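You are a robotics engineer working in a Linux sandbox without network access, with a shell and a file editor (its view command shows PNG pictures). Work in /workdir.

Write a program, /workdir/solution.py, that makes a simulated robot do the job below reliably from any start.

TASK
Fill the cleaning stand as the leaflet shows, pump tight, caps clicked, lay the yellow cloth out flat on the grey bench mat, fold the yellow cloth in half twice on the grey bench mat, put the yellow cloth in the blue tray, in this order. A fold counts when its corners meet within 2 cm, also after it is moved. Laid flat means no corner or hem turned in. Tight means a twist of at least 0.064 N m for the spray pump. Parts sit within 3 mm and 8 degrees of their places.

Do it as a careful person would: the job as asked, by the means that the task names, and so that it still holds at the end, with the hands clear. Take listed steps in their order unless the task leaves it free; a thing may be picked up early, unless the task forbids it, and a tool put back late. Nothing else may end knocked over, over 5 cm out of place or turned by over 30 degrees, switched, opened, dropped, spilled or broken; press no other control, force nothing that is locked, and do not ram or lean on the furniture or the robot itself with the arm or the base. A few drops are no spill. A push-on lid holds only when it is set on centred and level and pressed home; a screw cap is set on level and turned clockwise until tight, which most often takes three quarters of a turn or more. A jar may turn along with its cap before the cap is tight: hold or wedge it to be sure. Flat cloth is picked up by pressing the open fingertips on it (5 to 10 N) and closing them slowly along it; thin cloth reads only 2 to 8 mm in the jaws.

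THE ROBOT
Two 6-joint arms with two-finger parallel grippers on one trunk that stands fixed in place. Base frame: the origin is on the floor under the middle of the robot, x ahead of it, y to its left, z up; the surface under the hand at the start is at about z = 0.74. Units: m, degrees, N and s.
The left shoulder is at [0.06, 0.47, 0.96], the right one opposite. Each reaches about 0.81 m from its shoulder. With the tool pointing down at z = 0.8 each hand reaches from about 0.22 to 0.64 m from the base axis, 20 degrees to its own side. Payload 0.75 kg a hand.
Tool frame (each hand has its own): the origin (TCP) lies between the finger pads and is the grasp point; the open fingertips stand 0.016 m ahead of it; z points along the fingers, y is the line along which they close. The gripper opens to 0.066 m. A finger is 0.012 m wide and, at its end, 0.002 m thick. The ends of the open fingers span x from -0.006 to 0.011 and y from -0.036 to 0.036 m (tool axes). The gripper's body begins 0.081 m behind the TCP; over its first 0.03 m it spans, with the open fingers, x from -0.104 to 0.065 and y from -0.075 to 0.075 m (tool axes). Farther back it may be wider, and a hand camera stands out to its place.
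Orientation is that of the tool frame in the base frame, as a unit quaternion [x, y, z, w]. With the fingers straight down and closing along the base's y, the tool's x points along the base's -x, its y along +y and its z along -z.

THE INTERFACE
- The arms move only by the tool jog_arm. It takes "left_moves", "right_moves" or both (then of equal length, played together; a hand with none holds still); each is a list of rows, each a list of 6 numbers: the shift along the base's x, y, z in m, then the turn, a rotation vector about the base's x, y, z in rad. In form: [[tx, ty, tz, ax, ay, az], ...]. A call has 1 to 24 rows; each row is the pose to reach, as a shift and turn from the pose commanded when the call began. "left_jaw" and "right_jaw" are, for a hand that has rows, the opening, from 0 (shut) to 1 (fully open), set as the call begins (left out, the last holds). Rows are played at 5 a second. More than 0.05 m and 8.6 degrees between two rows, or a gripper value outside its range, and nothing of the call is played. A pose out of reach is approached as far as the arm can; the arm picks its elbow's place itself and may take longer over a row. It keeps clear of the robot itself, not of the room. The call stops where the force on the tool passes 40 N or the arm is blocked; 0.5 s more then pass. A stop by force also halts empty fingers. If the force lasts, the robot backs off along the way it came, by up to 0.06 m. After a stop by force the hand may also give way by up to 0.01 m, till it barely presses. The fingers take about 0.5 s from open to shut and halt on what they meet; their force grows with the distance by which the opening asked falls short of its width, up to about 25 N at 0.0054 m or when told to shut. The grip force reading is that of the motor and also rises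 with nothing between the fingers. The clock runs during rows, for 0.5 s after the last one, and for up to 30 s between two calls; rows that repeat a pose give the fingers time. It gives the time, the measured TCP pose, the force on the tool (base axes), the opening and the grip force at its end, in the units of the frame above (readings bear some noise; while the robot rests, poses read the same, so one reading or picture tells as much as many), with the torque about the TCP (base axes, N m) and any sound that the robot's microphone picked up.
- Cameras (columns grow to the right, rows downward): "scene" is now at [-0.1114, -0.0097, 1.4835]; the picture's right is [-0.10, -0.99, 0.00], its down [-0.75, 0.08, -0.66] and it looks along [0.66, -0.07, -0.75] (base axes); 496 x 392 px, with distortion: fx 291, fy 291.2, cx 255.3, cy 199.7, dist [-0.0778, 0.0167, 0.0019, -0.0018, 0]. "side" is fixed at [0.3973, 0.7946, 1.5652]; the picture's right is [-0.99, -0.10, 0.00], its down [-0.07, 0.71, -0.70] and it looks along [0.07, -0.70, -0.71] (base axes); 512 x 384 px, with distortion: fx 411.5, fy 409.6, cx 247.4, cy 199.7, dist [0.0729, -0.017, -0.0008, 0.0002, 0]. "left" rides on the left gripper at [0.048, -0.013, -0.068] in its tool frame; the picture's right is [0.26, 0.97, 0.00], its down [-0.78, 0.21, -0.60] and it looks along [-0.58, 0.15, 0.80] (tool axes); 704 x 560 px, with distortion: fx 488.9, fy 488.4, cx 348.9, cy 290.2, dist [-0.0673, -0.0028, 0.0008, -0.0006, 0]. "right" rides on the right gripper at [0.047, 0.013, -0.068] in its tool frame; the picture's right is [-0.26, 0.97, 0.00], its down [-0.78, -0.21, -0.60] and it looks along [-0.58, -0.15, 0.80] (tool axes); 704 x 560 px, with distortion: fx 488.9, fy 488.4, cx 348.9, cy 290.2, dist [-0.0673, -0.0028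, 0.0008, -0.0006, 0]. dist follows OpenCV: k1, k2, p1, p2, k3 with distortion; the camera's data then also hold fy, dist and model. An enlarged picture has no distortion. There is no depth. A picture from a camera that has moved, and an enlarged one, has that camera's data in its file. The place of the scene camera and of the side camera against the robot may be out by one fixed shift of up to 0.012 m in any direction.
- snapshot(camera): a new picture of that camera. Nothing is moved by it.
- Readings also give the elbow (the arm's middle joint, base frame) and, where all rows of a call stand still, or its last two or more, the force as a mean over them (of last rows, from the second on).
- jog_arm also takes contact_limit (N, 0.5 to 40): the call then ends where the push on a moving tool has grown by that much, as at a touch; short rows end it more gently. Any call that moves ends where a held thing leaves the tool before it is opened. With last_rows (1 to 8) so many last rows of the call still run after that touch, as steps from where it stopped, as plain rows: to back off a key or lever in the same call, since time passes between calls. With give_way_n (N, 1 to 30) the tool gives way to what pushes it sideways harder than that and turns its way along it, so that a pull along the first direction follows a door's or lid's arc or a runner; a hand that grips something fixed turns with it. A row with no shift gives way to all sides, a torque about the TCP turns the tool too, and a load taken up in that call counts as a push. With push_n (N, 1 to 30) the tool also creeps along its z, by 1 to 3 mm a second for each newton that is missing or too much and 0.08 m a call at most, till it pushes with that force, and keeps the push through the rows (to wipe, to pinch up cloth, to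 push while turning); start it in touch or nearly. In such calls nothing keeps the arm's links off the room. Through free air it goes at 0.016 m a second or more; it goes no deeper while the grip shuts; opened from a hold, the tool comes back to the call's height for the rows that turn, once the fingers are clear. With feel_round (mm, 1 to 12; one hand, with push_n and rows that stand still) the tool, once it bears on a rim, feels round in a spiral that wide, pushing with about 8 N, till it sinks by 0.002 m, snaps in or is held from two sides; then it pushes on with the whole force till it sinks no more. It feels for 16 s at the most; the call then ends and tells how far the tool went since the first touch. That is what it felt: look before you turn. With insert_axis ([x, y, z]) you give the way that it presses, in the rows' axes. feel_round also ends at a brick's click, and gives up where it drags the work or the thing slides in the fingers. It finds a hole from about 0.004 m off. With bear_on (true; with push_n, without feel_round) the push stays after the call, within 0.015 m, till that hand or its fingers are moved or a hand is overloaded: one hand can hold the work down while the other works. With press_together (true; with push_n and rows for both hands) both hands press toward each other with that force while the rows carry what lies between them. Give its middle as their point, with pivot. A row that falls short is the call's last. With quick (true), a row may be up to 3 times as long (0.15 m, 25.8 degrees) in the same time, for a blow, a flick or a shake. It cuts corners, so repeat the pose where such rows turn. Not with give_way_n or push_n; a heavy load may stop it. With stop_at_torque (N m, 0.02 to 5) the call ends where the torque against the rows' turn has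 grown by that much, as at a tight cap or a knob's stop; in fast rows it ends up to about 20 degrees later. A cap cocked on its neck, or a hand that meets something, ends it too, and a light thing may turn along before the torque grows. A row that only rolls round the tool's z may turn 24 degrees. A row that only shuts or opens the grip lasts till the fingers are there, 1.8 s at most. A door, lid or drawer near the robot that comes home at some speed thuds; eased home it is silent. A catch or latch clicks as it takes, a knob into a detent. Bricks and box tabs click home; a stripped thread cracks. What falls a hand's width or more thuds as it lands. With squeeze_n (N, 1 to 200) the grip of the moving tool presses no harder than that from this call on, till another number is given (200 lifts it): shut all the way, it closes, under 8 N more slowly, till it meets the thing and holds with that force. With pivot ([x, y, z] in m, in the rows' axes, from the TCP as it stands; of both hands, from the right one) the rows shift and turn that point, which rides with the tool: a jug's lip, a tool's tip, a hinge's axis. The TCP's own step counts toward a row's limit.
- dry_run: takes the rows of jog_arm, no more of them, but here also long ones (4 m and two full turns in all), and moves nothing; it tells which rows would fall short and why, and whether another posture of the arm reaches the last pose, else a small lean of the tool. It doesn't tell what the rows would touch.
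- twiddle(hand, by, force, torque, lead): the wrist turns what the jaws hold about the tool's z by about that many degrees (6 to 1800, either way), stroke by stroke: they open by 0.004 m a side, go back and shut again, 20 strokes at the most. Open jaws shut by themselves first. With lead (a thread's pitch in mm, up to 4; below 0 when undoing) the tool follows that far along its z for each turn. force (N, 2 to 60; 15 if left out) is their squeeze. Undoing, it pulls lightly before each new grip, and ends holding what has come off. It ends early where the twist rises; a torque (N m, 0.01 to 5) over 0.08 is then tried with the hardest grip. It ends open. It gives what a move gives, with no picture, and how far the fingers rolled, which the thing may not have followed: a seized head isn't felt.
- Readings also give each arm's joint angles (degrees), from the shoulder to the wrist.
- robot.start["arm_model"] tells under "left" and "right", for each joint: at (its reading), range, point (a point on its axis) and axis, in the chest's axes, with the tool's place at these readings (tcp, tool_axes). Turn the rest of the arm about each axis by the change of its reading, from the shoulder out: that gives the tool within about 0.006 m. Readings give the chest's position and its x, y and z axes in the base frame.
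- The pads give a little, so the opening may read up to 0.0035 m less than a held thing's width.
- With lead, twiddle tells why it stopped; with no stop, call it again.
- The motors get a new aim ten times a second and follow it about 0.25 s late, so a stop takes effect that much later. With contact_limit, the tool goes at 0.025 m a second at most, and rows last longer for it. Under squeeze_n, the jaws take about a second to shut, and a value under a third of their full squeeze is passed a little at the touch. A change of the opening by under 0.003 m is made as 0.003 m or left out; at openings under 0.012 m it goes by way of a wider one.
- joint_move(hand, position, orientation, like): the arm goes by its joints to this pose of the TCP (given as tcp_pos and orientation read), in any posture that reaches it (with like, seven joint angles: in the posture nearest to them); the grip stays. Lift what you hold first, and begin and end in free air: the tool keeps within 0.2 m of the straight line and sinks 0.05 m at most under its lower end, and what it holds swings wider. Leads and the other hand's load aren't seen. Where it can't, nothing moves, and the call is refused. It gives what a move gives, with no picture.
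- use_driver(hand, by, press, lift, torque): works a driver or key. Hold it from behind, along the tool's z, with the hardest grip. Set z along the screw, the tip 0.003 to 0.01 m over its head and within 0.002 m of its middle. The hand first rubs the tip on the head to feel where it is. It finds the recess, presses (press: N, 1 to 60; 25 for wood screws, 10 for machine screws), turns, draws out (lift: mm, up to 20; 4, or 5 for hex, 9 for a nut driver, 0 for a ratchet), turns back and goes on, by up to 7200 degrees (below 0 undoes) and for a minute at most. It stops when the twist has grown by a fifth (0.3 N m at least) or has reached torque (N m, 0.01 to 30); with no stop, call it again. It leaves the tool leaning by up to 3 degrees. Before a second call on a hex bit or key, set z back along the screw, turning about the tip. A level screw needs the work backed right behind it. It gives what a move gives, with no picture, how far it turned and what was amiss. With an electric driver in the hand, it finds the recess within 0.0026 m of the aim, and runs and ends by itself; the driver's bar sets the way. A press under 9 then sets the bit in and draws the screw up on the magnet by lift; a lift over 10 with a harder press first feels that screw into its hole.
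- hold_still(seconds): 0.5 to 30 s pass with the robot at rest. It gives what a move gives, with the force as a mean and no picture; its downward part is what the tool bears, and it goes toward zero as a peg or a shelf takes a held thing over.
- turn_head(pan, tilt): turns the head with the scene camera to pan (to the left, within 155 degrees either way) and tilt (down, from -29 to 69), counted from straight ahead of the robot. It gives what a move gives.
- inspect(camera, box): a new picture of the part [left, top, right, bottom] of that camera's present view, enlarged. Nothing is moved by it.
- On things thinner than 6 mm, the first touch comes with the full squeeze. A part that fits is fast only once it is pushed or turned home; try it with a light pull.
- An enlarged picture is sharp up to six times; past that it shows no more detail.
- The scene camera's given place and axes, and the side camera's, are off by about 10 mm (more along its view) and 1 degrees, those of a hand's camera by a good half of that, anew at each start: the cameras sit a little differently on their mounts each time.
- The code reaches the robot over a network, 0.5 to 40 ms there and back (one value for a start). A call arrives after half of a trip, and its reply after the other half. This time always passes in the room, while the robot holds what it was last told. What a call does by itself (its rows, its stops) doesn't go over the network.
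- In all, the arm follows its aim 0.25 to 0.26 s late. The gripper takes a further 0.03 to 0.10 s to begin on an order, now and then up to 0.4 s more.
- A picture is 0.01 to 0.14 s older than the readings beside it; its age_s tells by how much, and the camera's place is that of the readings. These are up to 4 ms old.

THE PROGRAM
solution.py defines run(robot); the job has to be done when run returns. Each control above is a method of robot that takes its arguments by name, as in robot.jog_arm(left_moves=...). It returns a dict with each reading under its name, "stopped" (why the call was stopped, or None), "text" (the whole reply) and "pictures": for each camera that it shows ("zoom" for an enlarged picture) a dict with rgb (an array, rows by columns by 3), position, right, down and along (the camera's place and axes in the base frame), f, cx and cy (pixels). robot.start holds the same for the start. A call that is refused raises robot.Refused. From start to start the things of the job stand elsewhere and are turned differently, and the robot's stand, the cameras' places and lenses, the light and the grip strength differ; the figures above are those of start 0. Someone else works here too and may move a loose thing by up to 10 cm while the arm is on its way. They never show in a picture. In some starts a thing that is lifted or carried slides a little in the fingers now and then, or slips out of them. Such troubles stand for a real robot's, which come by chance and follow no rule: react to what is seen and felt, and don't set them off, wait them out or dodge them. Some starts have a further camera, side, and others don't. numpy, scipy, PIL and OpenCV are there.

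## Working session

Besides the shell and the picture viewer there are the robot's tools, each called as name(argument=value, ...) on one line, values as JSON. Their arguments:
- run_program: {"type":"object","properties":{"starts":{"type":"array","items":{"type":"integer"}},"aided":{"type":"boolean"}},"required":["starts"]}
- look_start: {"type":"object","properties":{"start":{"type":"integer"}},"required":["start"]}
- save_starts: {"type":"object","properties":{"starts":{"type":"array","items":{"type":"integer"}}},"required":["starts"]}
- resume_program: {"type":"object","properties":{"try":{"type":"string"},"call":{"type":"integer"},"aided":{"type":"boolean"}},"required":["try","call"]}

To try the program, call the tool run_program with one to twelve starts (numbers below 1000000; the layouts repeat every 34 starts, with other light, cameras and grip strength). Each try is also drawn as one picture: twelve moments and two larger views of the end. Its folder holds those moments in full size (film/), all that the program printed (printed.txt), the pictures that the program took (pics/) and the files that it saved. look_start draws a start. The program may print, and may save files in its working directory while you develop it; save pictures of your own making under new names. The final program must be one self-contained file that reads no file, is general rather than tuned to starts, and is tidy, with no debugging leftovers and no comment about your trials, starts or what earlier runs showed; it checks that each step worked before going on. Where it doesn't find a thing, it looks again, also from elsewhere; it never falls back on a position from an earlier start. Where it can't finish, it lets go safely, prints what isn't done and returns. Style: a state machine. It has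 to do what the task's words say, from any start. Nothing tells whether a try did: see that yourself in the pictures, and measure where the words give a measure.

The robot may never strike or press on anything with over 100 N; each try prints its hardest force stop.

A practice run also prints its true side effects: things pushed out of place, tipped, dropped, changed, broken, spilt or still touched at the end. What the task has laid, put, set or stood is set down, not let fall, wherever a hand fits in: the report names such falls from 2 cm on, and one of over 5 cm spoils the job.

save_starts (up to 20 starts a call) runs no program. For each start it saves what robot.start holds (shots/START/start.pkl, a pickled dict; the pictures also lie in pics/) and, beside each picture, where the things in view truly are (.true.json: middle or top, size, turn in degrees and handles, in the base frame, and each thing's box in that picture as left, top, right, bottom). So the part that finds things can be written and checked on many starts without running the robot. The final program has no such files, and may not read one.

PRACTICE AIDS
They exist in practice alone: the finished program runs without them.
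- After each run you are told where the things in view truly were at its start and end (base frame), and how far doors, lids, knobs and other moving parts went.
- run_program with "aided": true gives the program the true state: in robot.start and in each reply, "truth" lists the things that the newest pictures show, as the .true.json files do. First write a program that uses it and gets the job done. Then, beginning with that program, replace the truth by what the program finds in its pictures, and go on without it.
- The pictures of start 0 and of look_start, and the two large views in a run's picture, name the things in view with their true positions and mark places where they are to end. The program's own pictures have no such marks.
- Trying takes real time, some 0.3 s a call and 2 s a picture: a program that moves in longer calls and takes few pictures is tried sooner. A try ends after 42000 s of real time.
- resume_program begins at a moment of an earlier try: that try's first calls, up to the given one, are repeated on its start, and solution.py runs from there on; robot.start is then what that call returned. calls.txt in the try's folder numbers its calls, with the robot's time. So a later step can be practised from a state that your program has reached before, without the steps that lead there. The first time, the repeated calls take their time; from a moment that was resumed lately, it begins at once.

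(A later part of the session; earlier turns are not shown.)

run_program(starts=[13,17,27,9,15,19,18,25], aided=true)

```text
start 13: the program ran to its end; ended at 62 s after 43 calls; force stops 0; side effects: none; picture: runs/008_start13/film.png
truly, at the start (base frame, m): spray bottle middle [0.391, 0.284, 0.781], turned -22.0 degrees; swab tube middle [0.342, 0.107, 0.778], turned -108.0 degrees; dust blower middle [0.465, 0.318, 0.799], turned 10.0 degrees; dust brush middle [0.295, 0.323, 0.799], turned -86.0 degrees; spray pump middle [0.425, 0.2, 0.753], turned 164.0 degrees; blue cap middle [0.366, 0.369, 0.751], turned 103.0 degrees; green cap middle [0.517, 0.06, 0.748], turned -92.0 degrees; yellow cloth middle [0.525, -0.086, 0.758], its own corners [[0.541, 0.012, 0.743], [0.565, -0.095, 0.743], [0.574, -0.218, 0.783], [0.42, -0.029, 0.743]], 33% lying open; grey bench mat top [0.595, -0.07, 0.74], turned -90.0 degrees; care tray top [0.445, -0.382, 0.744], turned -90.0 degrees; blue tray middle [0.445, -0.382, 0.751], turned -90.0 degrees; drilled block middle [0.297, 0.293, 0.772], turned -86.0 degrees
truly, at the end (base frame, m): spray bottle middle [0.391, 0.284, 0.781], turned -22.0 degrees; swab tube middle [0.342, 0.107, 0.778], turned -108.0 degrees; dust blower middle [0.465, 0.318, 0.799], turned 10.0 degrees; dust brush middle [0.295, 0.323, 0.799], turned -86.0 degrees; spray pump middle [0.425, 0.2, 0.753], turned 164.0 degrees; blue cap middle [0.366, 0.369, 0.751], turned 103.0 degrees; green cap middle [0.511, 0.068, 0.748], turned -110.0 degrees; yellow cloth middle [0.398, -0.095, 0.745], its own corners [[0.538, 0.054, 0.743], [0.52, -0.242, 0.743], [0.279, -0.254, 0.747], [0.255, 0.037, 0.743]], 87% lying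 open; grey bench mat top [0.595, -0.07, 0.74], turned -90.0 degrees; care tray top [0.445, -0.382, 0.744], turned -90.0 degrees; phone frame middle [0.345, 0.545, 0.756], turned -90.0 degrees; glass back middle [0.45, 0.545, 0.753], turned -90.0 degrees; large parts board middle [0.464, 0.545, 0.746], turned -90.0 degrees; blue tray middle [0.445, -0.382, 0.751], turned -90.0 degrees; press parts board middle [0.353, 0.795, 0.746], turned -90.0 degrees; drilled block middle [0.297, 0.293, 0.772], turned -86.0 degrees

start 17: the program ran to its end; ended at 64 s after 43 calls; force stops 1, the hardest at 40 N; side effects: none; picture: runs/008_start17/film.png
truly, at the start (base frame, m): spray bottle middle [0.385, 0.347, 0.781], turned 96.0 degrees; swab tube middle [0.397, 0.189, 0.778], turned 99.0 degrees; dust blower middle [0.472, 0.377, 0.799], turned 67.0 degrees; dust brush middle [0.328, 0.253, 0.799], turned -101.0 degrees; spray pump middle [0.454, 0.092, 0.753], turned -116.0 degrees; blue cap middle [0.445, 0.167, 0.751], turned 9.0 degrees; green cap middle [0.388, 0.089, 0.748], turned 80.0 degrees; yellow cloth middle [0.527, -0.119, 0.761], its own corners [[0.512, -0.03, 0.743], [0.555, -0.118, 0.743], [0.626, -0.228, 0.744], [0.482, -0.084, 0.766]], 25% lying open; grey bench mat top [0.595, -0.07, 0.74], turned -90.0 degrees; care tray top [0.445, -0.382, 0.744], turned -90.0 degrees; drilled block middle [0.322, 0.223, 0.772], turned -101.0 degrees; blue tray middle [0.445, -0.382, 0.751], turned -90.0 degrees
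truly, at the end (base frame, m): spray bottle middle [0.385, 0.347, 0.781], turned 96.0 degrees; swab tube middle [0.397, 0.189, 0.778], turned 99.0 degrees; dust blower middle [0.472, 0.377, 0.799], turned 67.0 degrees; dust brush middle [0.328, 0.253, 0.799], turned -101.0 degrees; spray pump middle [0.431, 0.096, 0.758], turned 177.0 degrees; blue cap middle [0.445, 0.167, 0.751], turned 9.0 degrees; green cap middle [0.385, 0.094, 0.748], turned 69.0 degrees; yellow cloth middle [0.391, 0.026, 0.757], its own corners [[0.412, 0.107, 0.762], [0.523, 0.06, 0.748], [0.506, 0.042, 0.743], [0.407, 0.071, 0.765]], 30% lying open; grey bench mat top [0.595, -0.07, 0.74], turned -90.0 degrees; care tray top [0.445, -0.382, 0.744], turned -90.0 degrees; phone frame middle [0.345, 0.545, 0.756], turned -90.0 degrees; thumb nut middle [0.385, 0.707, 0.751], turned -90.0 degrees; glass back middle [0.45, 0.545, 0.753], turned -90.0 degrees; large parts board middle [0.464, 0.545, 0.746], turned -90.0 degrees; press bar middle [0.313, 0.795, 0.756], turned -90.0 degrees; blue tray middle [0.445, -0.382, 0.751], turned -90.0 degrees

start 27: the program ran to its end; ended at 61 s after 43 calls; force stops 0; side effects: none; picture: runs/008_start27/film.png
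truly, at the start (base frame, m): spray bottle middle [0.513, 0.421, 0.781], turned 91.0 degrees; swab tube middle [0.465, 0.225, 0.778], turned -35.0 degrees; dust blower middle [0.383, 0.172, 0.799], turned -170.0 degrees; dust brush middle [0.314, 0.34, 0.799], turned -85.0 degrees; spray pump middle [0.421, 0.33, 0.753], turned 30.0 degrees; blue cap middle [0.336, 0.413, 0.751], turned -22.0 degrees; green cap middle [0.339, 0.111, 0.748], turned 26.0 degrees; yellow cloth middle [0.522, -0.089, 0.762], its own corners [[0.486, -0.01, 0.743], [0.55, -0.086, 0.743], [0.649, -0.161, 0.748], [0.433, -0.067, 0.757]], 25% lying open; grey bench mat top [0.595, -0.02, 0.74], turned -90.0 degrees; care tray top [0.445, -0.332, 0.744], turned -90.0 degrees; drilled block middle [0.317, 0.311, 0.772], turned -85.0 degrees; blue tray middle [0.445, -0.332, 0.751], turned -90.0 degrees
truly, at the end (base frame, m): spray bottle middle [0.513, 0.421, 0.781], turned 91.0 degrees; swab tube middle [0.465, 0.225, 0.778], turned -35.0 degrees; dust blower middle [0.383, 0.172, 0.799], turned -170.0 degrees; dust brush middle [0.314, 0.34, 0.799], turned -85.0 degrees; spray pump middle [0.421, 0.33, 0.753], turned 30.0 degrees; blue cap middle [0.336, 0.413, 0.751], turned -22.0 degrees; green cap middle [0.339, 0.111, 0.748], turned 26.0 degrees; yellow cloth middle [0.522, -0.089, 0.761], its own corners [[0.486, -0.01, 0.743], [0.55, -0.086, 0.743], [0.65, -0.164, 0.743], [0.433, -0.067, 0.758]], 26% lying open; grey bench mat top [0.595, -0.02, 0.74], turned -90.0 degrees; care tray top [0.445, -0.332, 0.744], turned -90.0 degrees; phone frame middle [0.345, 0.595, 0.756], turned -90.0 degrees; thumb nut middle [0.385, 0.757, 0.751], turned -90.0 degrees; glass back middle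 [0.45, 0.595, 0.753], turned -90.0 degrees; press bar middle [0.313, 0.845, 0.756], turned -90.0 degrees; large parts board middle [0.463, 0.595, 0.746], turned -90.0 degrees; blue tray middle [0.445, -0.332, 0.751], turned -90.0 degrees

start 9: the program ran to its end; ended at 64 s after 43 calls; force stops 0; side effects: none; picture: runs/008_start9/film.png
truly, at the start (base frame, m): spray bottle middle [0.434, 0.185, 0.781], turned -145.0 degrees; swab tube middle [0.471, 0.095, 0.778], turned 72.0 degrees; dust blower middle [0.303, 0.324, 0.799], turned 167.0 degrees; dust brush middle [0.312, 0.241, 0.799], turned -102.0 degrees; spray pump middle [0.474, 0.368, 0.753], turned 137.0 degrees; blue cap middle [0.436, 0.038, 0.751], turned -94.0 degrees; green cap middle [0.321, -0.06, 0.748], turned 46.0 degrees; yellow cloth middle [0.53, -0.114, 0.757], its own corners [[0.49, -0.018, 0.743], [0.564, -0.094, 0.743], [0.645, -0.236, 0.756], [0.41, -0.124, 0.743]], 38% lying open; grey bench mat top [0.595, -0.07, 0.74], turned -90.0 degrees; care tray top [0.445, -0.382, 0.744], turned -90.0 degrees; drilled block middle [0.305, 0.212, 0.772], turned -102.0 degrees; blue tray middle [0.445, -0.382, 0.751], turned -90.0 degrees
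truly, at the end (base frame, m): spray bottle middle [0.434, 0.185, 0.781], turned -145.0 degrees; swab tube middle [0.471, 0.095, 0.778], turned 72.0 degrees; dust blower middle [0.303, 0.324, 0.799], turned 167.0 degrees; dust brush middle [0.312, 0.241, 0.799], turned -102.0 degrees; spray pump middle [0.474, 0.368, 0.753], turned 137.0 degrees; blue cap middle [0.436, 0.038, 0.751], turned -94.0 degrees; green cap middle [0.321, -0.06, 0.748], turned 46.0 degrees; yellow cloth middle [0.46, -0.185, 0.755], its own corners [[0.454, -0.132, 0.743], [0.524, -0.266, 0.746], [0.269, -0.229, 0.743], [0.535, -0.251, 0.744]], 34% lying open; grey bench mat top [0.595, -0.07, 0.74], turned -90.0 degrees; care tray top [0.445, -0.382, 0.744], turned -90.0 degrees; phone frame middle [0.345, 0.545, 0.756], turned -90.0 degrees; thumb nut middle [0.385, 0.707, 0.751], turned -90.0 degrees; glass back middle [0.45, 0.545, 0.753], turned -90.0 degrees; press bar middle [0.313, 0.795, 0.756], turned -90.0 degrees; large parts board middle [0.464, 0.545, 0.746], turned -90.0 degrees; blue tray middle [0.445, -0.382, 0.751], turned -90.0 degrees

start 15: the program ran to its end; ended at 64 s after 43 calls; force stops 0; side effects: none; picture: runs/008_start15/film.png
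truly, at the start (base frame, m): spray bottle middle [0.466, 0.103, 0.781], turned 27.0 degrees; swab tube middle [0.468, 0.26, 0.778], turned 50.0 degrees; dust blower middle [0.358, 0.317, 0.799], turned -67.0 degrees; dust brush middle [0.312, 0.19, 0.799], turned -92.0 degrees; spray pump middle [0.332, 0.025, 0.753], turned -118.0 degrees; blue cap middle [0.442, 0.164, 0.751], turned 133.0 degrees; green cap middle [0.399, 0.049, 0.748], turned 65.0 degrees; yellow cloth middle [0.42, -0.142, 0.763], its own corners [[0.398, -0.06, 0.743], [0.448, -0.143, 0.743], [0.534, -0.228, 0.754], [0.303, -0.118, 0.752]], 24% lying open; grey bench mat top [0.595, -0.07, 0.74], turned -90.0 degrees; care tray top [0.445, -0.382, 0.744], turned -90.0 degrees; drilled block middle [0.311, 0.16, 0.772], turned -92.0 degrees; blue tray middle [0.445, -0.382, 0.751], turned -90.0 degrees
truly, at the end (base frame, m): spray bottle middle [0.466, 0.103, 0.781], turned 27.0 degrees; swab tube middle [0.468, 0.26, 0.778], turned 50.0 degrees; dust blower middle [0.358, 0.317, 0.799], turned -67.0 degrees; dust brush middle [0.312, 0.19, 0.799], turned -92.0 degrees; spray pump middle [0.332, 0.025, 0.753], turned -118.0 degrees; blue cap middle [0.442, 0.164, 0.751], turned 133.0 degrees; green cap middle [0.399, 0.049, 0.748], turned 65.0 degrees; yellow cloth middle [0.44, -0.209, 0.756], its own corners [[0.493, -0.13, 0.744], [0.532, -0.189, 0.758], [0.25, -0.205, 0.777], [0.525, -0.226, 0.763]], 34% lying open; grey bench mat top [0.595, -0.07, 0.74], turned -90.0 degrees; care tray top [0.445, -0.382, 0.744], turned -90.0 degrees; phone frame middle [0.345, 0.545, 0.756], turned -90.0 degrees; thumb nut middle [0.385, 0.707, 0.751], turned -90.0 degrees; glass back middle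 [0.45, 0.545, 0.753], turned -90.0 degrees; press bar middle [0.313, 0.795, 0.756], turned -90.0 degrees; large parts board middle [0.464, 0.545, 0.746], turned -90.0 degrees; blue tray middle [0.445, -0.382, 0.751], turned -90.0 degrees

start 19: the program ran to its end; ended at 58 s after 43 calls; force stops 0; side effects: none; picture: runs/008_start19/film.png
truly, at the start (base frame, m): spray bottle middle [0.426, 0.348, 0.781], turned -175.0 degrees; swab tube middle [0.38, 0.115, 0.778], turned -125.0 degrees; dust blower middle [0.489, 0.276, 0.799], turned 63.0 degrees; dust brush middle [0.293, 0.269, 0.799], turned -85.0 degrees; spray pump middle [0.378, 0.339, 0.751], turned -105.0 degrees; blue cap middle [0.435, 0.163, 0.751], turned 122.0 degrees; green cap middle [0.479, 0.028, 0.748], turned 143.0 degrees; yellow cloth middle [0.409, -0.135, 0.761], its own corners [[0.372, -0.052, 0.743], [0.435, -0.129, 0.743], [0.534, -0.214, 0.743], [0.341, -0.11, 0.75]], 25% lying open; grey bench mat top [0.595, -0.07, 0.74], turned -90.0 degrees; care tray top [0.445, -0.382, 0.744], turned -90.0 degrees; drilled block middle [0.295, 0.239, 0.772], turned -85.0 degrees; blue tray middle [0.445, -0.382, 0.751], turned -90.0 degrees
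truly, at the end (base frame, m): spray bottle middle [0.426, 0.348, 0.781], turned -175.0 degrees; swab tube middle [0.38, 0.115, 0.778], turned -125.0 degrees; dust blower middle [0.489, 0.276, 0.799], turned 63.0 degrees; dust brush middle [0.293, 0.269, 0.799], turned -85.0 degrees; spray pump middle [0.378, 0.339, 0.751], turned -105.0 degrees; blue cap middle [0.435, 0.163, 0.751], turned 122.0 degrees; green cap middle [0.455, 0.028, 0.748], turned 145.0 degrees; yellow cloth middle [0.416, 0.002, 0.756], its own corners [[0.393, 0.101, 0.743], [0.504, 0.024, 0.743], [0.54, -0.041, 0.743], [0.367, 0.056, 0.743]], 41% lying open; grey bench mat top [0.595, -0.07, 0.74], turned -90.0 degrees; care tray top [0.445, -0.382, 0.744], turned -90.0 degrees; phone frame middle [0.345, 0.545, 0.756], turned -90.0 degrees; thumb nut middle [0.385, 0.707, 0.751], turned -90.0 degrees; glass back middle [0.45, 0.545, 0.753], turned -90.0 degrees; press bar middle [0.313, 0.795, 0.756], turned -90.0 degrees; large parts board middle [0.464, 0.545, 0.746], turned -90.0 degrees; blue tray middle [0.445, -0.382, 0.751], turned -90.0 degrees

start 18: the program ran to its end; ended at 86 s after 55 calls; force stops 0; side effects: none; picture: runs/008_start18/film.png
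truly, at the start (base frame, m): spray bottle middle [0.438, 0.002, 0.781], turned 88.0 degrees; swab tube middle [0.234, 0.157, 0.778], turned 11.0 degrees; dust blower middle [0.388, 0.292, 0.799], turned 2.0 degrees; dust brush middle [0.32, 0.186, 0.799], turned -105.0 degrees; spray pump middle [0.468, 0.29, 0.753], turned 35.0 degrees; blue cap middle [0.4, 0.199, 0.751], turned -45.0 degrees; green cap middle [0.39, 0.11, 0.748], turned 27.0 degrees; yellow cloth middle [0.436, -0.207, 0.757], its own corners [[0.396, -0.115, 0.743], [0.465, -0.191, 0.743], [0.561, -0.287, 0.766], [0.305, -0.248, 0.743]], 37% lying open; grey bench mat top [0.545, -0.12, 0.74], turned -90.0 degrees; care tray top [0.395, -0.432, 0.744], turned -90.0 degrees; drilled block middle [0.312, 0.157, 0.772], turned -105.0 degrees; blue tray middle [0.395, -0.432, 0.751], turned -90.0 degrees; leaflet middle [0.671, 0.126, 0.873], turned -85.0 degrees
truly, at the end (base frame, m): spray bottle middle [0.438, 0.002, 0.781], turned 88.0 degrees; swab tube middle [0.234, 0.157, 0.778], turned 11.0 degrees; dust blower middle [0.388, 0.292, 0.799], turned 2.0 degrees; dust brush middle [0.32, 0.186, 0.799], turned -105.0 degrees; spray pump middle [0.468, 0.29, 0.753], turned 35.0 degrees; blue cap middle [0.4, 0.199, 0.751], turned -45.0 degrees; green cap middle [0.39, 0.11, 0.748], turned 27.0 degrees; yellow cloth middle [0.334, -0.144, 0.745], its own corners [[0.434, -0.02, 0.793], [0.499, -0.269, 0.743], [0.209, -0.299, 0.743], [0.219, -0.009, 0.743]], 89% lying open; grey bench mat top [0.545, -0.12, 0.74], turned -90.0 degrees; care tray top [0.395, -0.432, 0.744], turned -90.0 degrees; phone frame middle [0.295, 0.495, 0.756], turned -90.0 degrees; thumb nut middle [0.335,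 0.657, 0.751], turned -90.0 degrees; press bar middle [0.263, 0.745, 0.756], turned -90.0 degrees; blue tray middle [0.395, -0.432, 0.751], turned -90.0 degrees; glass back middle [0.4, 0.495, 0.753], turned -90.0 degrees; large parts board middle [0.414, 0.495, 0.746], turned -90.0 degrees

start 25: the program ran to its end; ended at 60 s after 43 calls; force stops 0; side effects: none; picture: runs/008_start25/film.png
truly, at the start (base frame, m): spray bottle middle [0.342, -0.159, 0.781], turned -93.0 degrees; swab tube middle [0.397, 0.064, 0.778], turned -70.0 degrees; dust blower middle [0.541, 0.23, 0.799], turned 0.0 degrees; dust brush middle [0.319, 0.132, 0.799], turned -105.0 degrees; spray pump middle [0.452, -0.044, 0.753], turned 70.0 degrees; blue cap middle [0.345, 0.218, 0.751], turned -48.0 degrees; green cap middle [0.399, 0.187, 0.748], turned 96.0 degrees; yellow cloth middle [0.413, -0.23, 0.761], its own corners [[0.39, -0.146, 0.743], [0.443, -0.23, 0.743], [0.531, -0.309, 0.747], [0.296, -0.205, 0.746]], 25% lying open; grey bench mat top [0.595, -0.22, 0.74], turned -90.0 degrees; care tray top [0.445, -0.532, 0.744], turned -90.0 degrees; drilled block middle [0.311, 0.103, 0.772], turned -105.0 degrees; blue tray middle [0.445, -0.532, 0.751], turned -90.0 degrees; phone frame middle [0.345, 0.395, 0.756], turned -90.0 degrees; glass back middle [0.45, 0.395, 0.753], turned -90.0 degrees; large parts board middle [0.463, 0.395, 0.746], turned -90.0 degrees
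truly, at the end (base frame, m): spray bottle middle [0.263, -0.05, 0.757], turned -34.0 degrees; swab tube middle [0.397, 0.064, 0.778], turned -70.0 degrees; dust blower middle [0.541, 0.23, 0.799], turned 0.0 degrees; dust brush middle [0.319, 0.132, 0.799], turned -105.0 degrees; spray pump middle [0.452, -0.044, 0.753], turned 70.0 degrees; blue cap middle [0.345, 0.218, 0.751], turned -48.0 degrees; green cap middle [0.399, 0.187, 0.748], turned 96.0 degrees; yellow cloth middle [0.472, -0.349, 0.755], its own corners [[0.442, -0.335, 0.743], [0.567, -0.41, 0.751], [0.281, -0.388, 0.743], [0.516, -0.311, 0.774]], 33% lying open; grey bench mat top [0.595, -0.22, 0.74], turned -90.0 degrees; care tray top [0.445, -0.532, 0.744], turned -90.0 degrees; press parts board middle [0.353, 0.645, 0.746], turned -90.0 degrees; blue tray middle [0.445, -0.532, 0.751], turned -90.0 degrees; phone frame middle [0.345, 0.395, 0.756], turned -90.0 degrees; glass back middle [0.45, 0.395, 0.753], turned -90.0 degrees; large parts board middle [0.463, 0.395, 0.746], turned -90.0 degrees
```

```bash
cd /workdir; cat out/top.txt | head -30 | cut -c1-100; for s in 13 17 27 9 15 19 18 25; do echo "== $s"; grep -E "widths|END|pinch |Trouble|stopped" runs/008_start$s/notes.txt | cut -c1-110; done; python3 dev/mont.py out/m1.png 5 380 $(for s in 13 17 27 9; do ls runs/008_start$s/img/* | tail -5; done)
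```

```text
top - 00:34:00 up  1:42,  0 users,  load average: 0.99, 0.23, 0.08
Tasks: 112 total, 5 running, 107 sleep, 0 d-sleep, 0 stopped, 0 zombie
%Cpu(s):100.0 us,  0.0 sy,  0.0 ni,  0.0 id,  0.0 wa,  0.0 hi,  0.0 si,  0.0 st 
MiB Mem :   3984.7 total,   2586.1 free,   1214.3 used,    405.5 buff/cache     
MiB Swap:      0.0 total,      0.0 free,      0.0 used.   2770.4 avail Mem 

  PID USER      PR  NI    VIRT    RES    SHR S  %CPU  %MEM     TIME+ COMMAND
 2615 agent     20   0  495304 182624  63308 R  81.4   4.5   0:03.18 python3.13
 2579 agent     20   0  496244 183608  63112 R  38.3   4.5   0:04.19 python3.13
--
top - 00:34:20 up  1:43,  0 users,  load average: 0.77, 0.23, 0.08
Tasks: 111 total, 1 running, 110 sleep, 0 d-sleep, 0 stopped, 0 zombie
%Cpu(s): 13.5 us,  0.7 sy,  0.0 ni, 85.3 id,  0.0 wa,  0.0 hi,  0.0 si,  0.4 st 
MiB Mem :   3984.7 total,   2740.6 free,   1045.0 used,    420.6 buff/cache     
MiB Swap:      0.0 total,      0.0 free,      0.0 used.   2939.7 avail Mem 

  PID USER      PR  NI    VIRT    RES    SHR S  %CPU  %MEM     TIME+ COMMAND
 2615 agent     20   0  455060 144008  63884 S  13.9   3.5   0:05.97 python3.13
 2579 agent     20   0  459024 146964  63688 S   6.1   3.6   0:05.41 python3.13
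--
top - 00:34:40 up  1:43,  0 users,  load average: 0.62, 0.23, 0.09
Tasks: 111 total, 1 running, 110 sleep, 0 d-sleep, 0 stopped, 0 zombie
%Cpu(s): 20.0 us,  1.2 sy,  0.0 ni, 78.6 id,  0.0 wa,  0.0 hi,  0.1 si,  0.1 st 
MiB Mem :   3984.7 total,   2706.9 free,   1082.7 used,    416.8 buff/cache     
MiB Swap:      0.0 total,      0.0 free,      0.0 used.   2902.0 avail Mem 

  PID USER      PR  NI    VIRT    RES    SHR S  %CPU  %MEM     TIME+ COMMAND
 2624 agent     20   0  455188 144248  63984 S  21.6   3.5   0:05.37 python3.13
 2632 agent     20   0  456528 145604  63940 S  18.2   3.6   0:04.61 python3.13
== 13
[25 29s] pinch left [44.3  -3.35 74.3 ] tilt,skew (np.float64(12.0), np.float64(0.0))
[25 29s] pinch right [ 57.43 -19.46  78.3 ] tilt,skew (np.float64(0.0), np.float64(0.0))
[31 44s] widths [0.0047, 0.0029]
[43 62s] END wall 269 cpu 6
== 17
[25 30s] pinch left [50.53 -8.61 76.6 ] tilt,skew (np.float64(34.0), np.float64(0.0))
[25 30s] pinch right [ 62.39 -20.47  74.4 ] tilt,skew (np.float64(29.999999999999996), np.float64(0.0))
[29 38s]   < jog_arm stopped in row 1 (left hand): the force on the tool passed its limit at 40 N (the reading
[31 44s] widths [0.0043, 0.0]
[43 64s] END wall 301 cpu 6
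== 27
[25 29s] pinch left [45.55 -6.04 75.7 ] tilt,skew (np.float64(22.0), np.float64(0.0))
[25 29s] pinch right [ 63.85 -14.01  74.8 ] tilt,skew (np.float64(40.0), np.float64(0.0))
[31 39s] widths [0.0, 0.0]
[43 61s] END wall 155 cpu 6
== 9
[25 30s] pinch left [ 43.27 -11.82  74.3 ] tilt,skew (np.float64(36.0), np.float64(0.0))
[25 30s] pinch right [ 63.52 -21.47  75.6 ] tilt,skew (np.float64(16.0), np.float64(0.0))
[31 44s] widths [0.0, 0.0036]
[43 64s] END wall 259 cpu 6
== 15
[25 29s] pinch left [ 32.57 -11.22  75.2 ] tilt,skew (np.float64(18.0), np.float64(0.0))
[25 29s] pinch right [ 52.42 -20.67  75.4 ] tilt,skew (np.float64(0.0), np.float64(0.0))
[29 38s]   < jog_arm stopped in row 1 (right hand): the held thing left the tool; the commanded pose is now th
[31 45s] widths [0.0, 0.0045]
[43 64s] END wall 262 cpu 6
== 19
[25 28s] pinch left [ 36.4  -10.53  75.  ] tilt,skew (np.float64(20.0), np.float64(0.0))
[25 28s] pinch right [ 52.53 -19.23  74.3 ] tilt,skew (np.float64(0.0), np.float64(0.0))
[31 39s] widths [0.0042, 0.0]
[43 58s] END wall 251 cpu 5
== 18
[25 30s] pinch right [ 32.51 -23.59  74.3 ] tilt,skew (np.float64(0.0), np.float64(0.0))
[31 43s] widths [0.0037]
[37 52s] pinch left [25.84 -5.42 74.3 ] tilt,skew (np.float64(0.0), np.float64(0.0))
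[37 52s] pinch right [ 32.85 -29.96  74.3 ] tilt,skew (np.float64(0.0), np.float64(0.0))
[43 67s] widths [0.0053, 0.0046]
[55 86s] END wall 406 cpu 6
== 25
[25 29s] pinch left [ 31.85 -19.86  74.6 ] tilt,skew (np.float64(38.0), np.float64(-29.999999999999996))
[25 29s] pinch right [ 52.06 -28.8   74.7 ] tilt,skew (np.float64(0.0), np.float64(0.0))
[31 40s] widths [0.0, 0.0019]
[43 60s] END wall 288 cpu 6
```

View /workdir/out/m1.png

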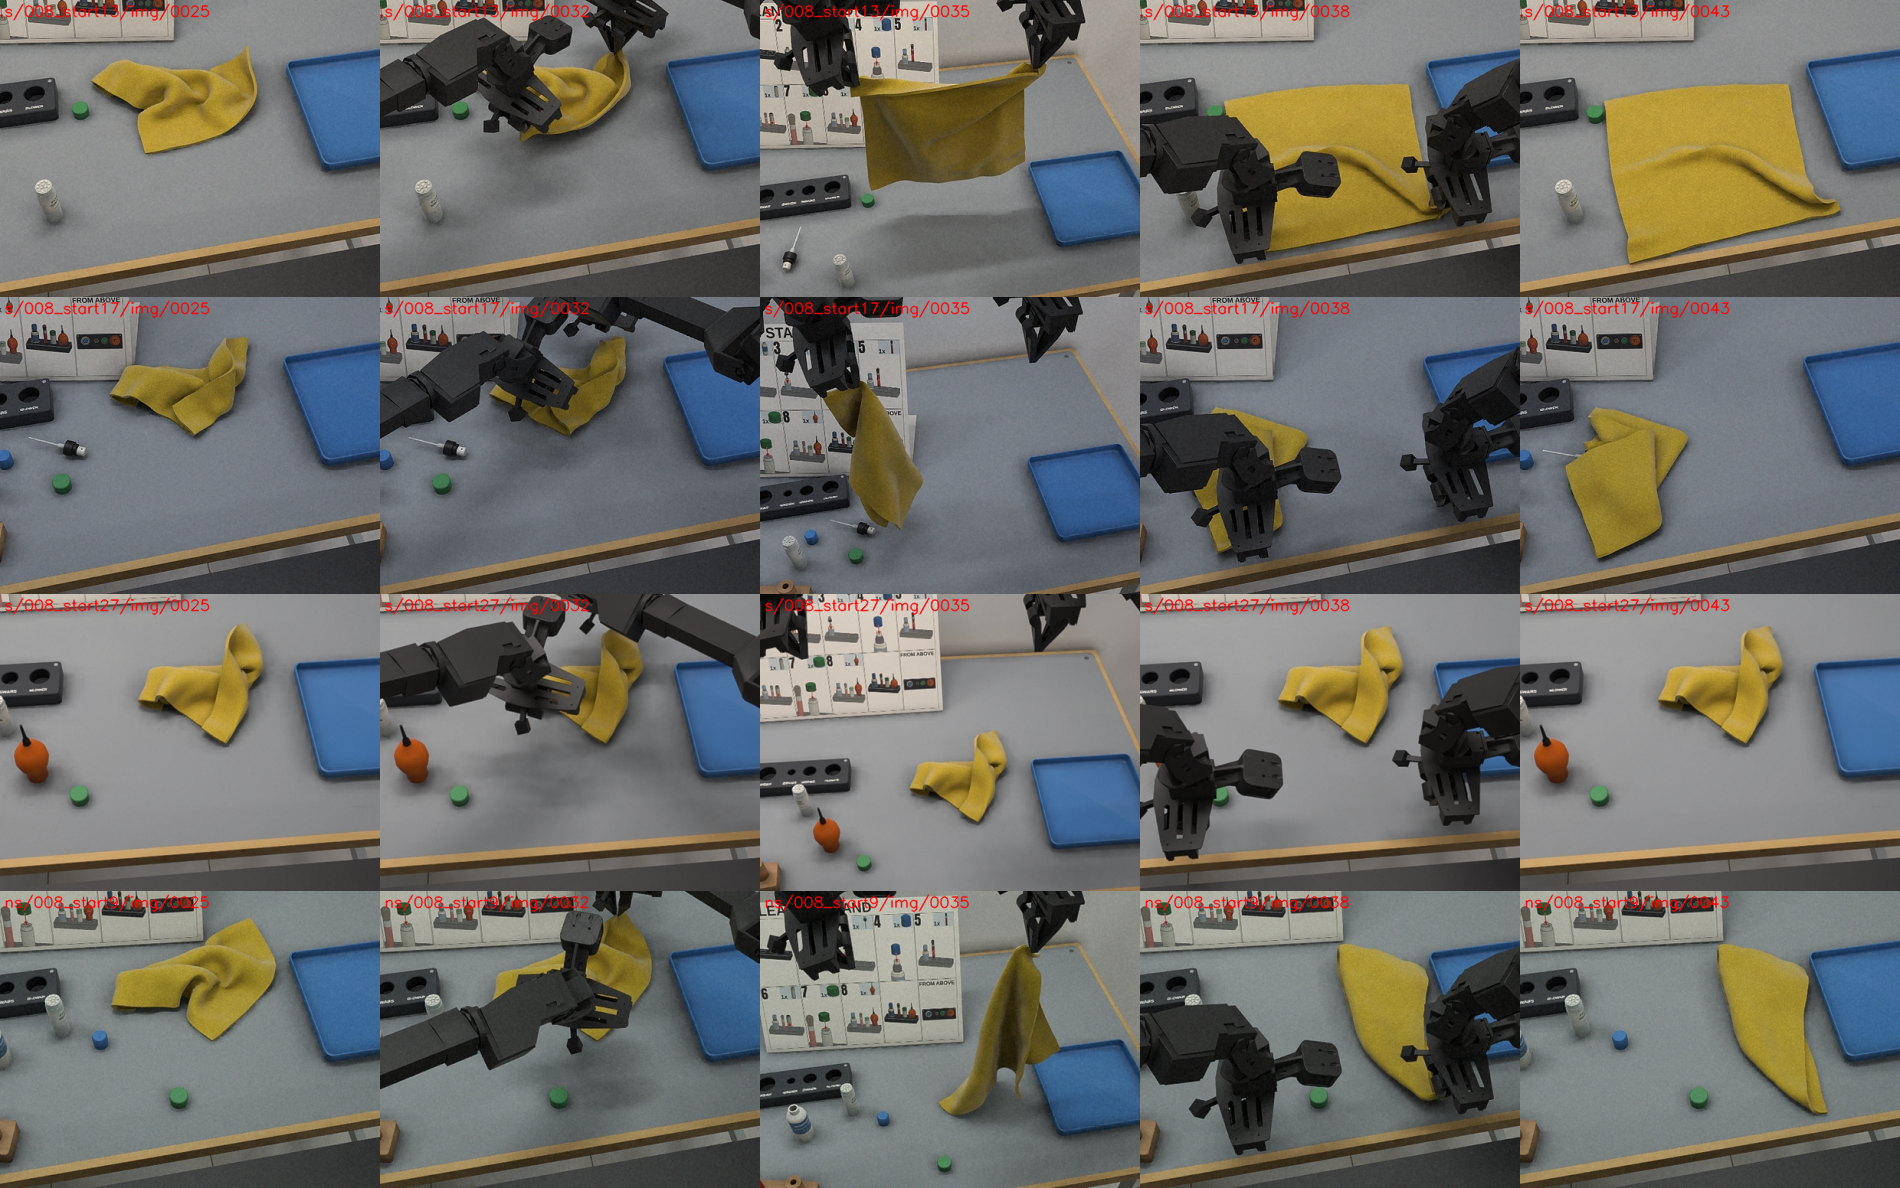

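```bash
cd /workdir
for s in 13 17 27 9 15 19 18 25; do echo "== $s"; grep -E " down p|widths|  < " runs/008_start$s/notes.txt | grep -v "so far"| sed 's/lag.*F/F/' | cut -c1-250; done
```

```text
== 13
[28 35s] down p [444.3  -35.75 758.89] err [ 1.24 -2.19  3.17] [-0.62  0.1  -0.23] F [-11.3  15.8   6.6] w 0.045
[28 35s] down p [ 578.94 -196.57  760.31] err [2.47 0.72 6.11] [-0.02 -0.83  0.22] F [-20.8 -11.9   9. ] w 0.0454
[31 44s] widths [0.0047, 0.0029]
== 17
[28 37s] down p [503.43 -84.54 787.91] err [ 2.37 -2.7  31.45] [-1.02 -0.59  0.38] F [ 0.1 -0.1  7.3] w 0.0452
[28 37s] down p [ 623.2  -198.96  770.41] err [ 2.83  2.2  13.88] [ 0.92 -1.29 -0.1 ] F [ 1.7 -0.6  4.6] w 0.0449
[31 44s] widths [0.0043, 0.0]
== 27
[28 35s] down p [425.72   2.58 769.  ] err [-27.25  61.91  12.61] [2.69 3.13 1.31] F [ 3.6 -5.4 -3.1] w 0.0449
[28 35s] down p [ 636.33 -133.79  781.95] err [ 4.82  3.24 25.76] [ 1.08 -1.6   0.29] F [7.2 5.9 2.5] w 0.0449
[31 39s] widths [0.0, 0.0]
== 9
[28 37s] down p [ 427.27 -115.68  771.92] err [ 0.5  -0.3  15.53] [-0.38 -0.51  0.02] F [ 0.7 -1.3  4.1] w 0.045
[28 37s] down p [ 633.11 -214.01  762.66] err [-1.15  0.25  6.61] [ 0.21  0.31 -0.22] F [1.  0.9 3.9] w 0.045
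[31 44s] widths [0.0, 0.0036]
== 15
[28 37s] down p [ 325.09 -113.61  759.55] err [ 0.85 -2.11  3.37] [-0.66  0.12  0.58] F [-7.9 22.6  7.5] w 0.0449
[28 37s] down p [ 525.32 -207.59  755.44] err [-2.03  0.63  1.24] [ 0.15  0.26 -0.11] F [-4.9 -4.4 10. ] w 0.0454
[29 38s]   < jog_arm stopped in row 1 (right hand): the held thing left the tool; the commanded pose is now the measured one | stopped in row 1 (right hand): the held thing left the tool; the commanded pose is now the measured one
[31 45s] widths [0.0, 0.0045]
== 19
[28 35s] down p [ 364.33 -105.3   762.21] err [ 2.29 -1.01  5.91] [-0.34 -0.45  0.36] F [-2.   4.7  9.2] w 0.0448
[28 35s] down p [ 530.   -192.3   757.94] err [1.65 1.62 3.74] [ 0.3  -0.35 -0.31] F [-15.  -10.7   8.9] w 0.0452
[31 39s] widths [0.0042, 0.0]
== 18
[28 35s] down p [ 329.88 -235.57  758.77] err [1.37 0.84 4.57] [ 0.18  0.1  -0.81] F [-2.2 -0.9 19.6] w 0.0453
[31 43s] widths [0.0037]
[40 58s] down p [258.52 -58.84 757.51] err [-0.81 -1.29  3.31] [-0.07  0.26  0.61] F [-9.  25.9 10. ] w 0.045
[40 58s] down p [ 331.52 -293.7   758.84] err [4.01 2.51 4.64] [ 0.4  -0.55 -0.19] F [-9.  -6.4 19.7] w 0.0447
[43 67s] widths [0.0053, 0.0046]
== 25
[28 37s] down p [ 317.88 -215.22  827.03] err [  3.53 -22.38  70.72] [-6.41 -3.95 -2.44] F [  5.1 -18.2  22.7] w 0.0446
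[28 37s] down p [ 525.59 -290.05  758.75] err [ 1.78 -0.64  4.55] [-0.   -0.41 -0.09] F [ 1.7  0.3 13.1] w 0.0454
[31 40s] widths [0.0, 0.0019]
```

```bash
cd /workdir/dev; python3 - <<'E'
from harness import read_log
for s,ns in ((9,(27,28,29,30)),(27,(26,27,28)),(17,(28,29))):
    L=read_log(f'../runs/008_start{s}')
    for n in ns:
        e=L[n][1]; print(s,n,L[n][0],len(e['args'].get('left_moves',[])),e['t'],e['left_tcp_pos'],e['right_tcp_pos'],e['left_joint angles'],e['left_contact_force'], e['stopped'])
    print(L[28][1]['text'][:300] if s==9 else '')
E
grep -E "\[2[678] " ../runs/008_start9/notes.txt | cut -c1-200; sed -n 26,31p ../runs/008_start9/calls.txt | cut -c1-200
```

```text
9 27 jog_arm 5 35.6 [0.4271, -0.1101, 0.7797] [0.6357, -0.2083, 0.7812] [64.2, 69.3, 0.0, 34.0, -29.6, 51.9, 47.1] [-4.4, 6.8, 3.2] None
9 28 jog_arm 3 36.6 [0.429, -0.1124, 0.773] [0.6345, -0.2065, 0.7633] [64.2, 70.2, 0.0, 34.0, -30.7, 50.2, 48.5] [0.7, -1.3, 4.1] None
9 29 jog_arm 1 37.5 [0.4288, -0.1127, 0.7707] [0.6341, -0.207, 0.7627] [64.2, 70.2, 0.0, 34.6, -31.0, 49.4, 48.7] [0.7, -1.7, 3.5] None
9 30 jog_arm 2 43.2 [0.4287, -0.1118, 0.7693] [0.6342, -0.2069, 0.762] [64.2, 70.5, 0.0, 34.1, -30.8, 49.9, 48.4] [-7.9, 17.6, 3.3] None
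t: 36.6
left_tcp_pos: [0.429, -0.1124, 0.773]
left_orientation: [0.246, 0.915, -0.047, 0.315]
left_contact_force: [0.7, -1.3, 4.1]
left_wrist_torque: [0.27, 0.19, 0.18]
left_grip_width: 0.045
left_grasp_force: 0.1
left_joint angles: [64.2, 70.2, 0.0, 34.0, -30.7, 50.2, 48.5]
left_elbow: [0.192, 0.19
27 26 jog_arm 17 32.9 [0.441, -0.0238, 0.8844] [0.633, -0.1369, 0.8773] [56.0, 48.9, 0.0, 49.1, -12.6, 64.7, 37.2] [-13.4, 20.6, -1.9] None
27 27 jog_arm 4 34.2 [0.4414, -0.024, 0.7879] [0.6369, -0.1355, 0.788] [56.0, 55.8, 0.0, 54.7, -14.5, 52.5, 40.4] [-12.4, 19.0, 2.7] None
27 28 jog_arm 5 35.2 [0.4281, -0.0006, 0.7656] [0.6383, -0.1347, 0.7817] [55.5, 53.4, 0.0, 63.6, -14.4, 48.4, 41.3] [3.6, -5.4, -3.1] None

17 28 jog_arm 3 36.6 [0.5084, -0.0845, 0.7884] [0.6261, -0.1972, 0.7698] [51.7, 69.4, 0.0, 32.1, -3.2, 42.6, 11.8] [0.1, -0.1, 7.3] None
17 29 jog_arm 1 37.8 [0.5082, -0.0848, 0.7902] [0.6249, -0.1974, 0.766] [51.6, 69.3, 0.0, 31.9, -2.9, 42.8, 11.6] [11.4, -15.1, -0.7] stopped in row 1 (left hand): the force on the tool passed its limit at 40 N (the readings are from after the stop); the commanded pose is now the measured one

[28 37s] down p [ 427.27 -115.68  771.92] err [ 0.5  -0.3  15.53] [-0.38 -0.51  0.02] lag [ 0.01  2.03 -2.94  0.19 -0.37 -0.13] F [ 0.7 -1.3  4.1] w 0.045
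[28 37s] down p [ 633.11 -214.01  762.66] err [-1.15  0.25  6.61] [ 0.21  0.31 -0.22] lag [ 0.05  0.52 -0.33 -0.11 -1.15  0.46] F [1.  0.9 3.9] w 0.045
26 34.1 s jog_arm
27 35.6 s jog_arm
28 36.6 s jog_arm
29 37.5 s jog_arm
30 43.2 s jog_arm
31 44.3 s jog_arm
```

```bash
cd /workdir
cat > dev/dv.py <<'E'
"""offline helpers: views from a run's log"""
import build,pickle,cv2,numpy as np
from harness import read_log
from mont import mont
sol=build.load(); globals().update({k:v for k,v in sol.__dict__.items() if not k.startswith('__')})
class Run:
    def __init__(s,name,cal=None):
        s.dir='/workdir/runs/'+name; s.L=read_log(s.dir); s.cal=Calibration(); s.cal.values=pickle.load(open(cal or s.dir+'/cal.pkl','rb'))
        s.q=[]; q={}; s.T=[]; T={}; s.w=[]; w={}
        for n,e in s.L:
            for h in HANDS:
                if h+'_tcp_pos' in e: q[h]=read_joints(h,e); w[h]=e[h+'_grip_width']
            for t in e.get('truth',[]): T[t['name']]=t
            s.q.append(dict(q)); s.T.append(dict(T)); s.w.append(dict(w))
    def tool(s,n,h): return forward(h,s.q[n][h]+s.cal.offsets(h))
    def view(s,n):
        e=s.L[n][1]; cam=e['args']['camera']; p=dict(list(e['pics'].values())[0]); p['rgb']=np.ascontiguousarray(cv2.imread(s.dir+'/img/%04d.png'%n)[...,::-1])
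        v=View(p,s.cal.camera_pose(cam,given_pose(p) if cam=='scene' else s.q[n][cam])); v.camera=cam; return v
    def shots(s): return [n for n,(name,e) in enumerate(s.L) if name in('snapshot','inspect')]
def draw(im,v,pts,col=(0,0,255),closed=False,k=1):
    cv2.polylines(im,[np.rint(((v.project(np.asarray(pts))+0.5)*k-0.5)*16).astype(np.int32)],closed,col,1,cv2.LINE_AA,4)
def bgr(v,k=1,g=1):
    im=np.ascontiguousarray((255*(v.rgb[...,::-1]/255)**g).astype(np.uint8)); return im if k==1 else cv2.resize(im,None,fx=k,fy=k,interpolation=cv2.INTER_CUBIC)
E
cat > dev/t_grip.py <<'E'
from dv import *
r=Run('006_start0'); ims=[]
def box(im,v,P,b,col):
    (x0,x1),(y0,y1),(z0,z1)=np.array(b)*MM
    for z in (z0,z1): draw(im,v,P.world([[x0,y0,z],[x1,y0,z],[x1,y1,z],[x0,y1,z]]),col,True)
    for x in (x0,x1):
        for y in (y0,y1): draw(im,v,P.world([[x,y,z0],[x,y,z1]]),col)
for n in (96,98,101):
    v=r.view(n); im=bgr(v,1,0.55); P=r.tool(n,'left')
    box(im,v,P,[(-30,30),(-75,75),(-105,-75)],(0,0,255))
    box(im,v,P,[(-110,-58),(-22,22),(-135,-92)],(0,255,0))
    box(im,v,P,[(40,68),(-27,3),(-92,-66)],(255,128,0))
    box(im,v,P,[(-25,25),(-30,30),(-225,-105)],(255,0,255))
    for s in (1,-1):
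        F=np.array([[16,-2,9,2],[-10,-11,13,15],[-45,-24,19,27],[-75,-22,18,20]])*MM
        for xi in (1,2):
            draw(im,v,P.world(np.c_[F[:,xi],s*(0.033+F[:,3]),F[:,0]]),(0,255,255)); draw(im,v,P.world(np.c_[F[:,xi],s*(0.033+0*F[:,3]),F[:,0]]),(0,255,255))
    ims.append(im[30:500,150:570])
cv2.imwrite('../out/m1.png',mont(ims,3,630))
E
cd dev; python3 t_grip.py
```

```text
(no output)
```

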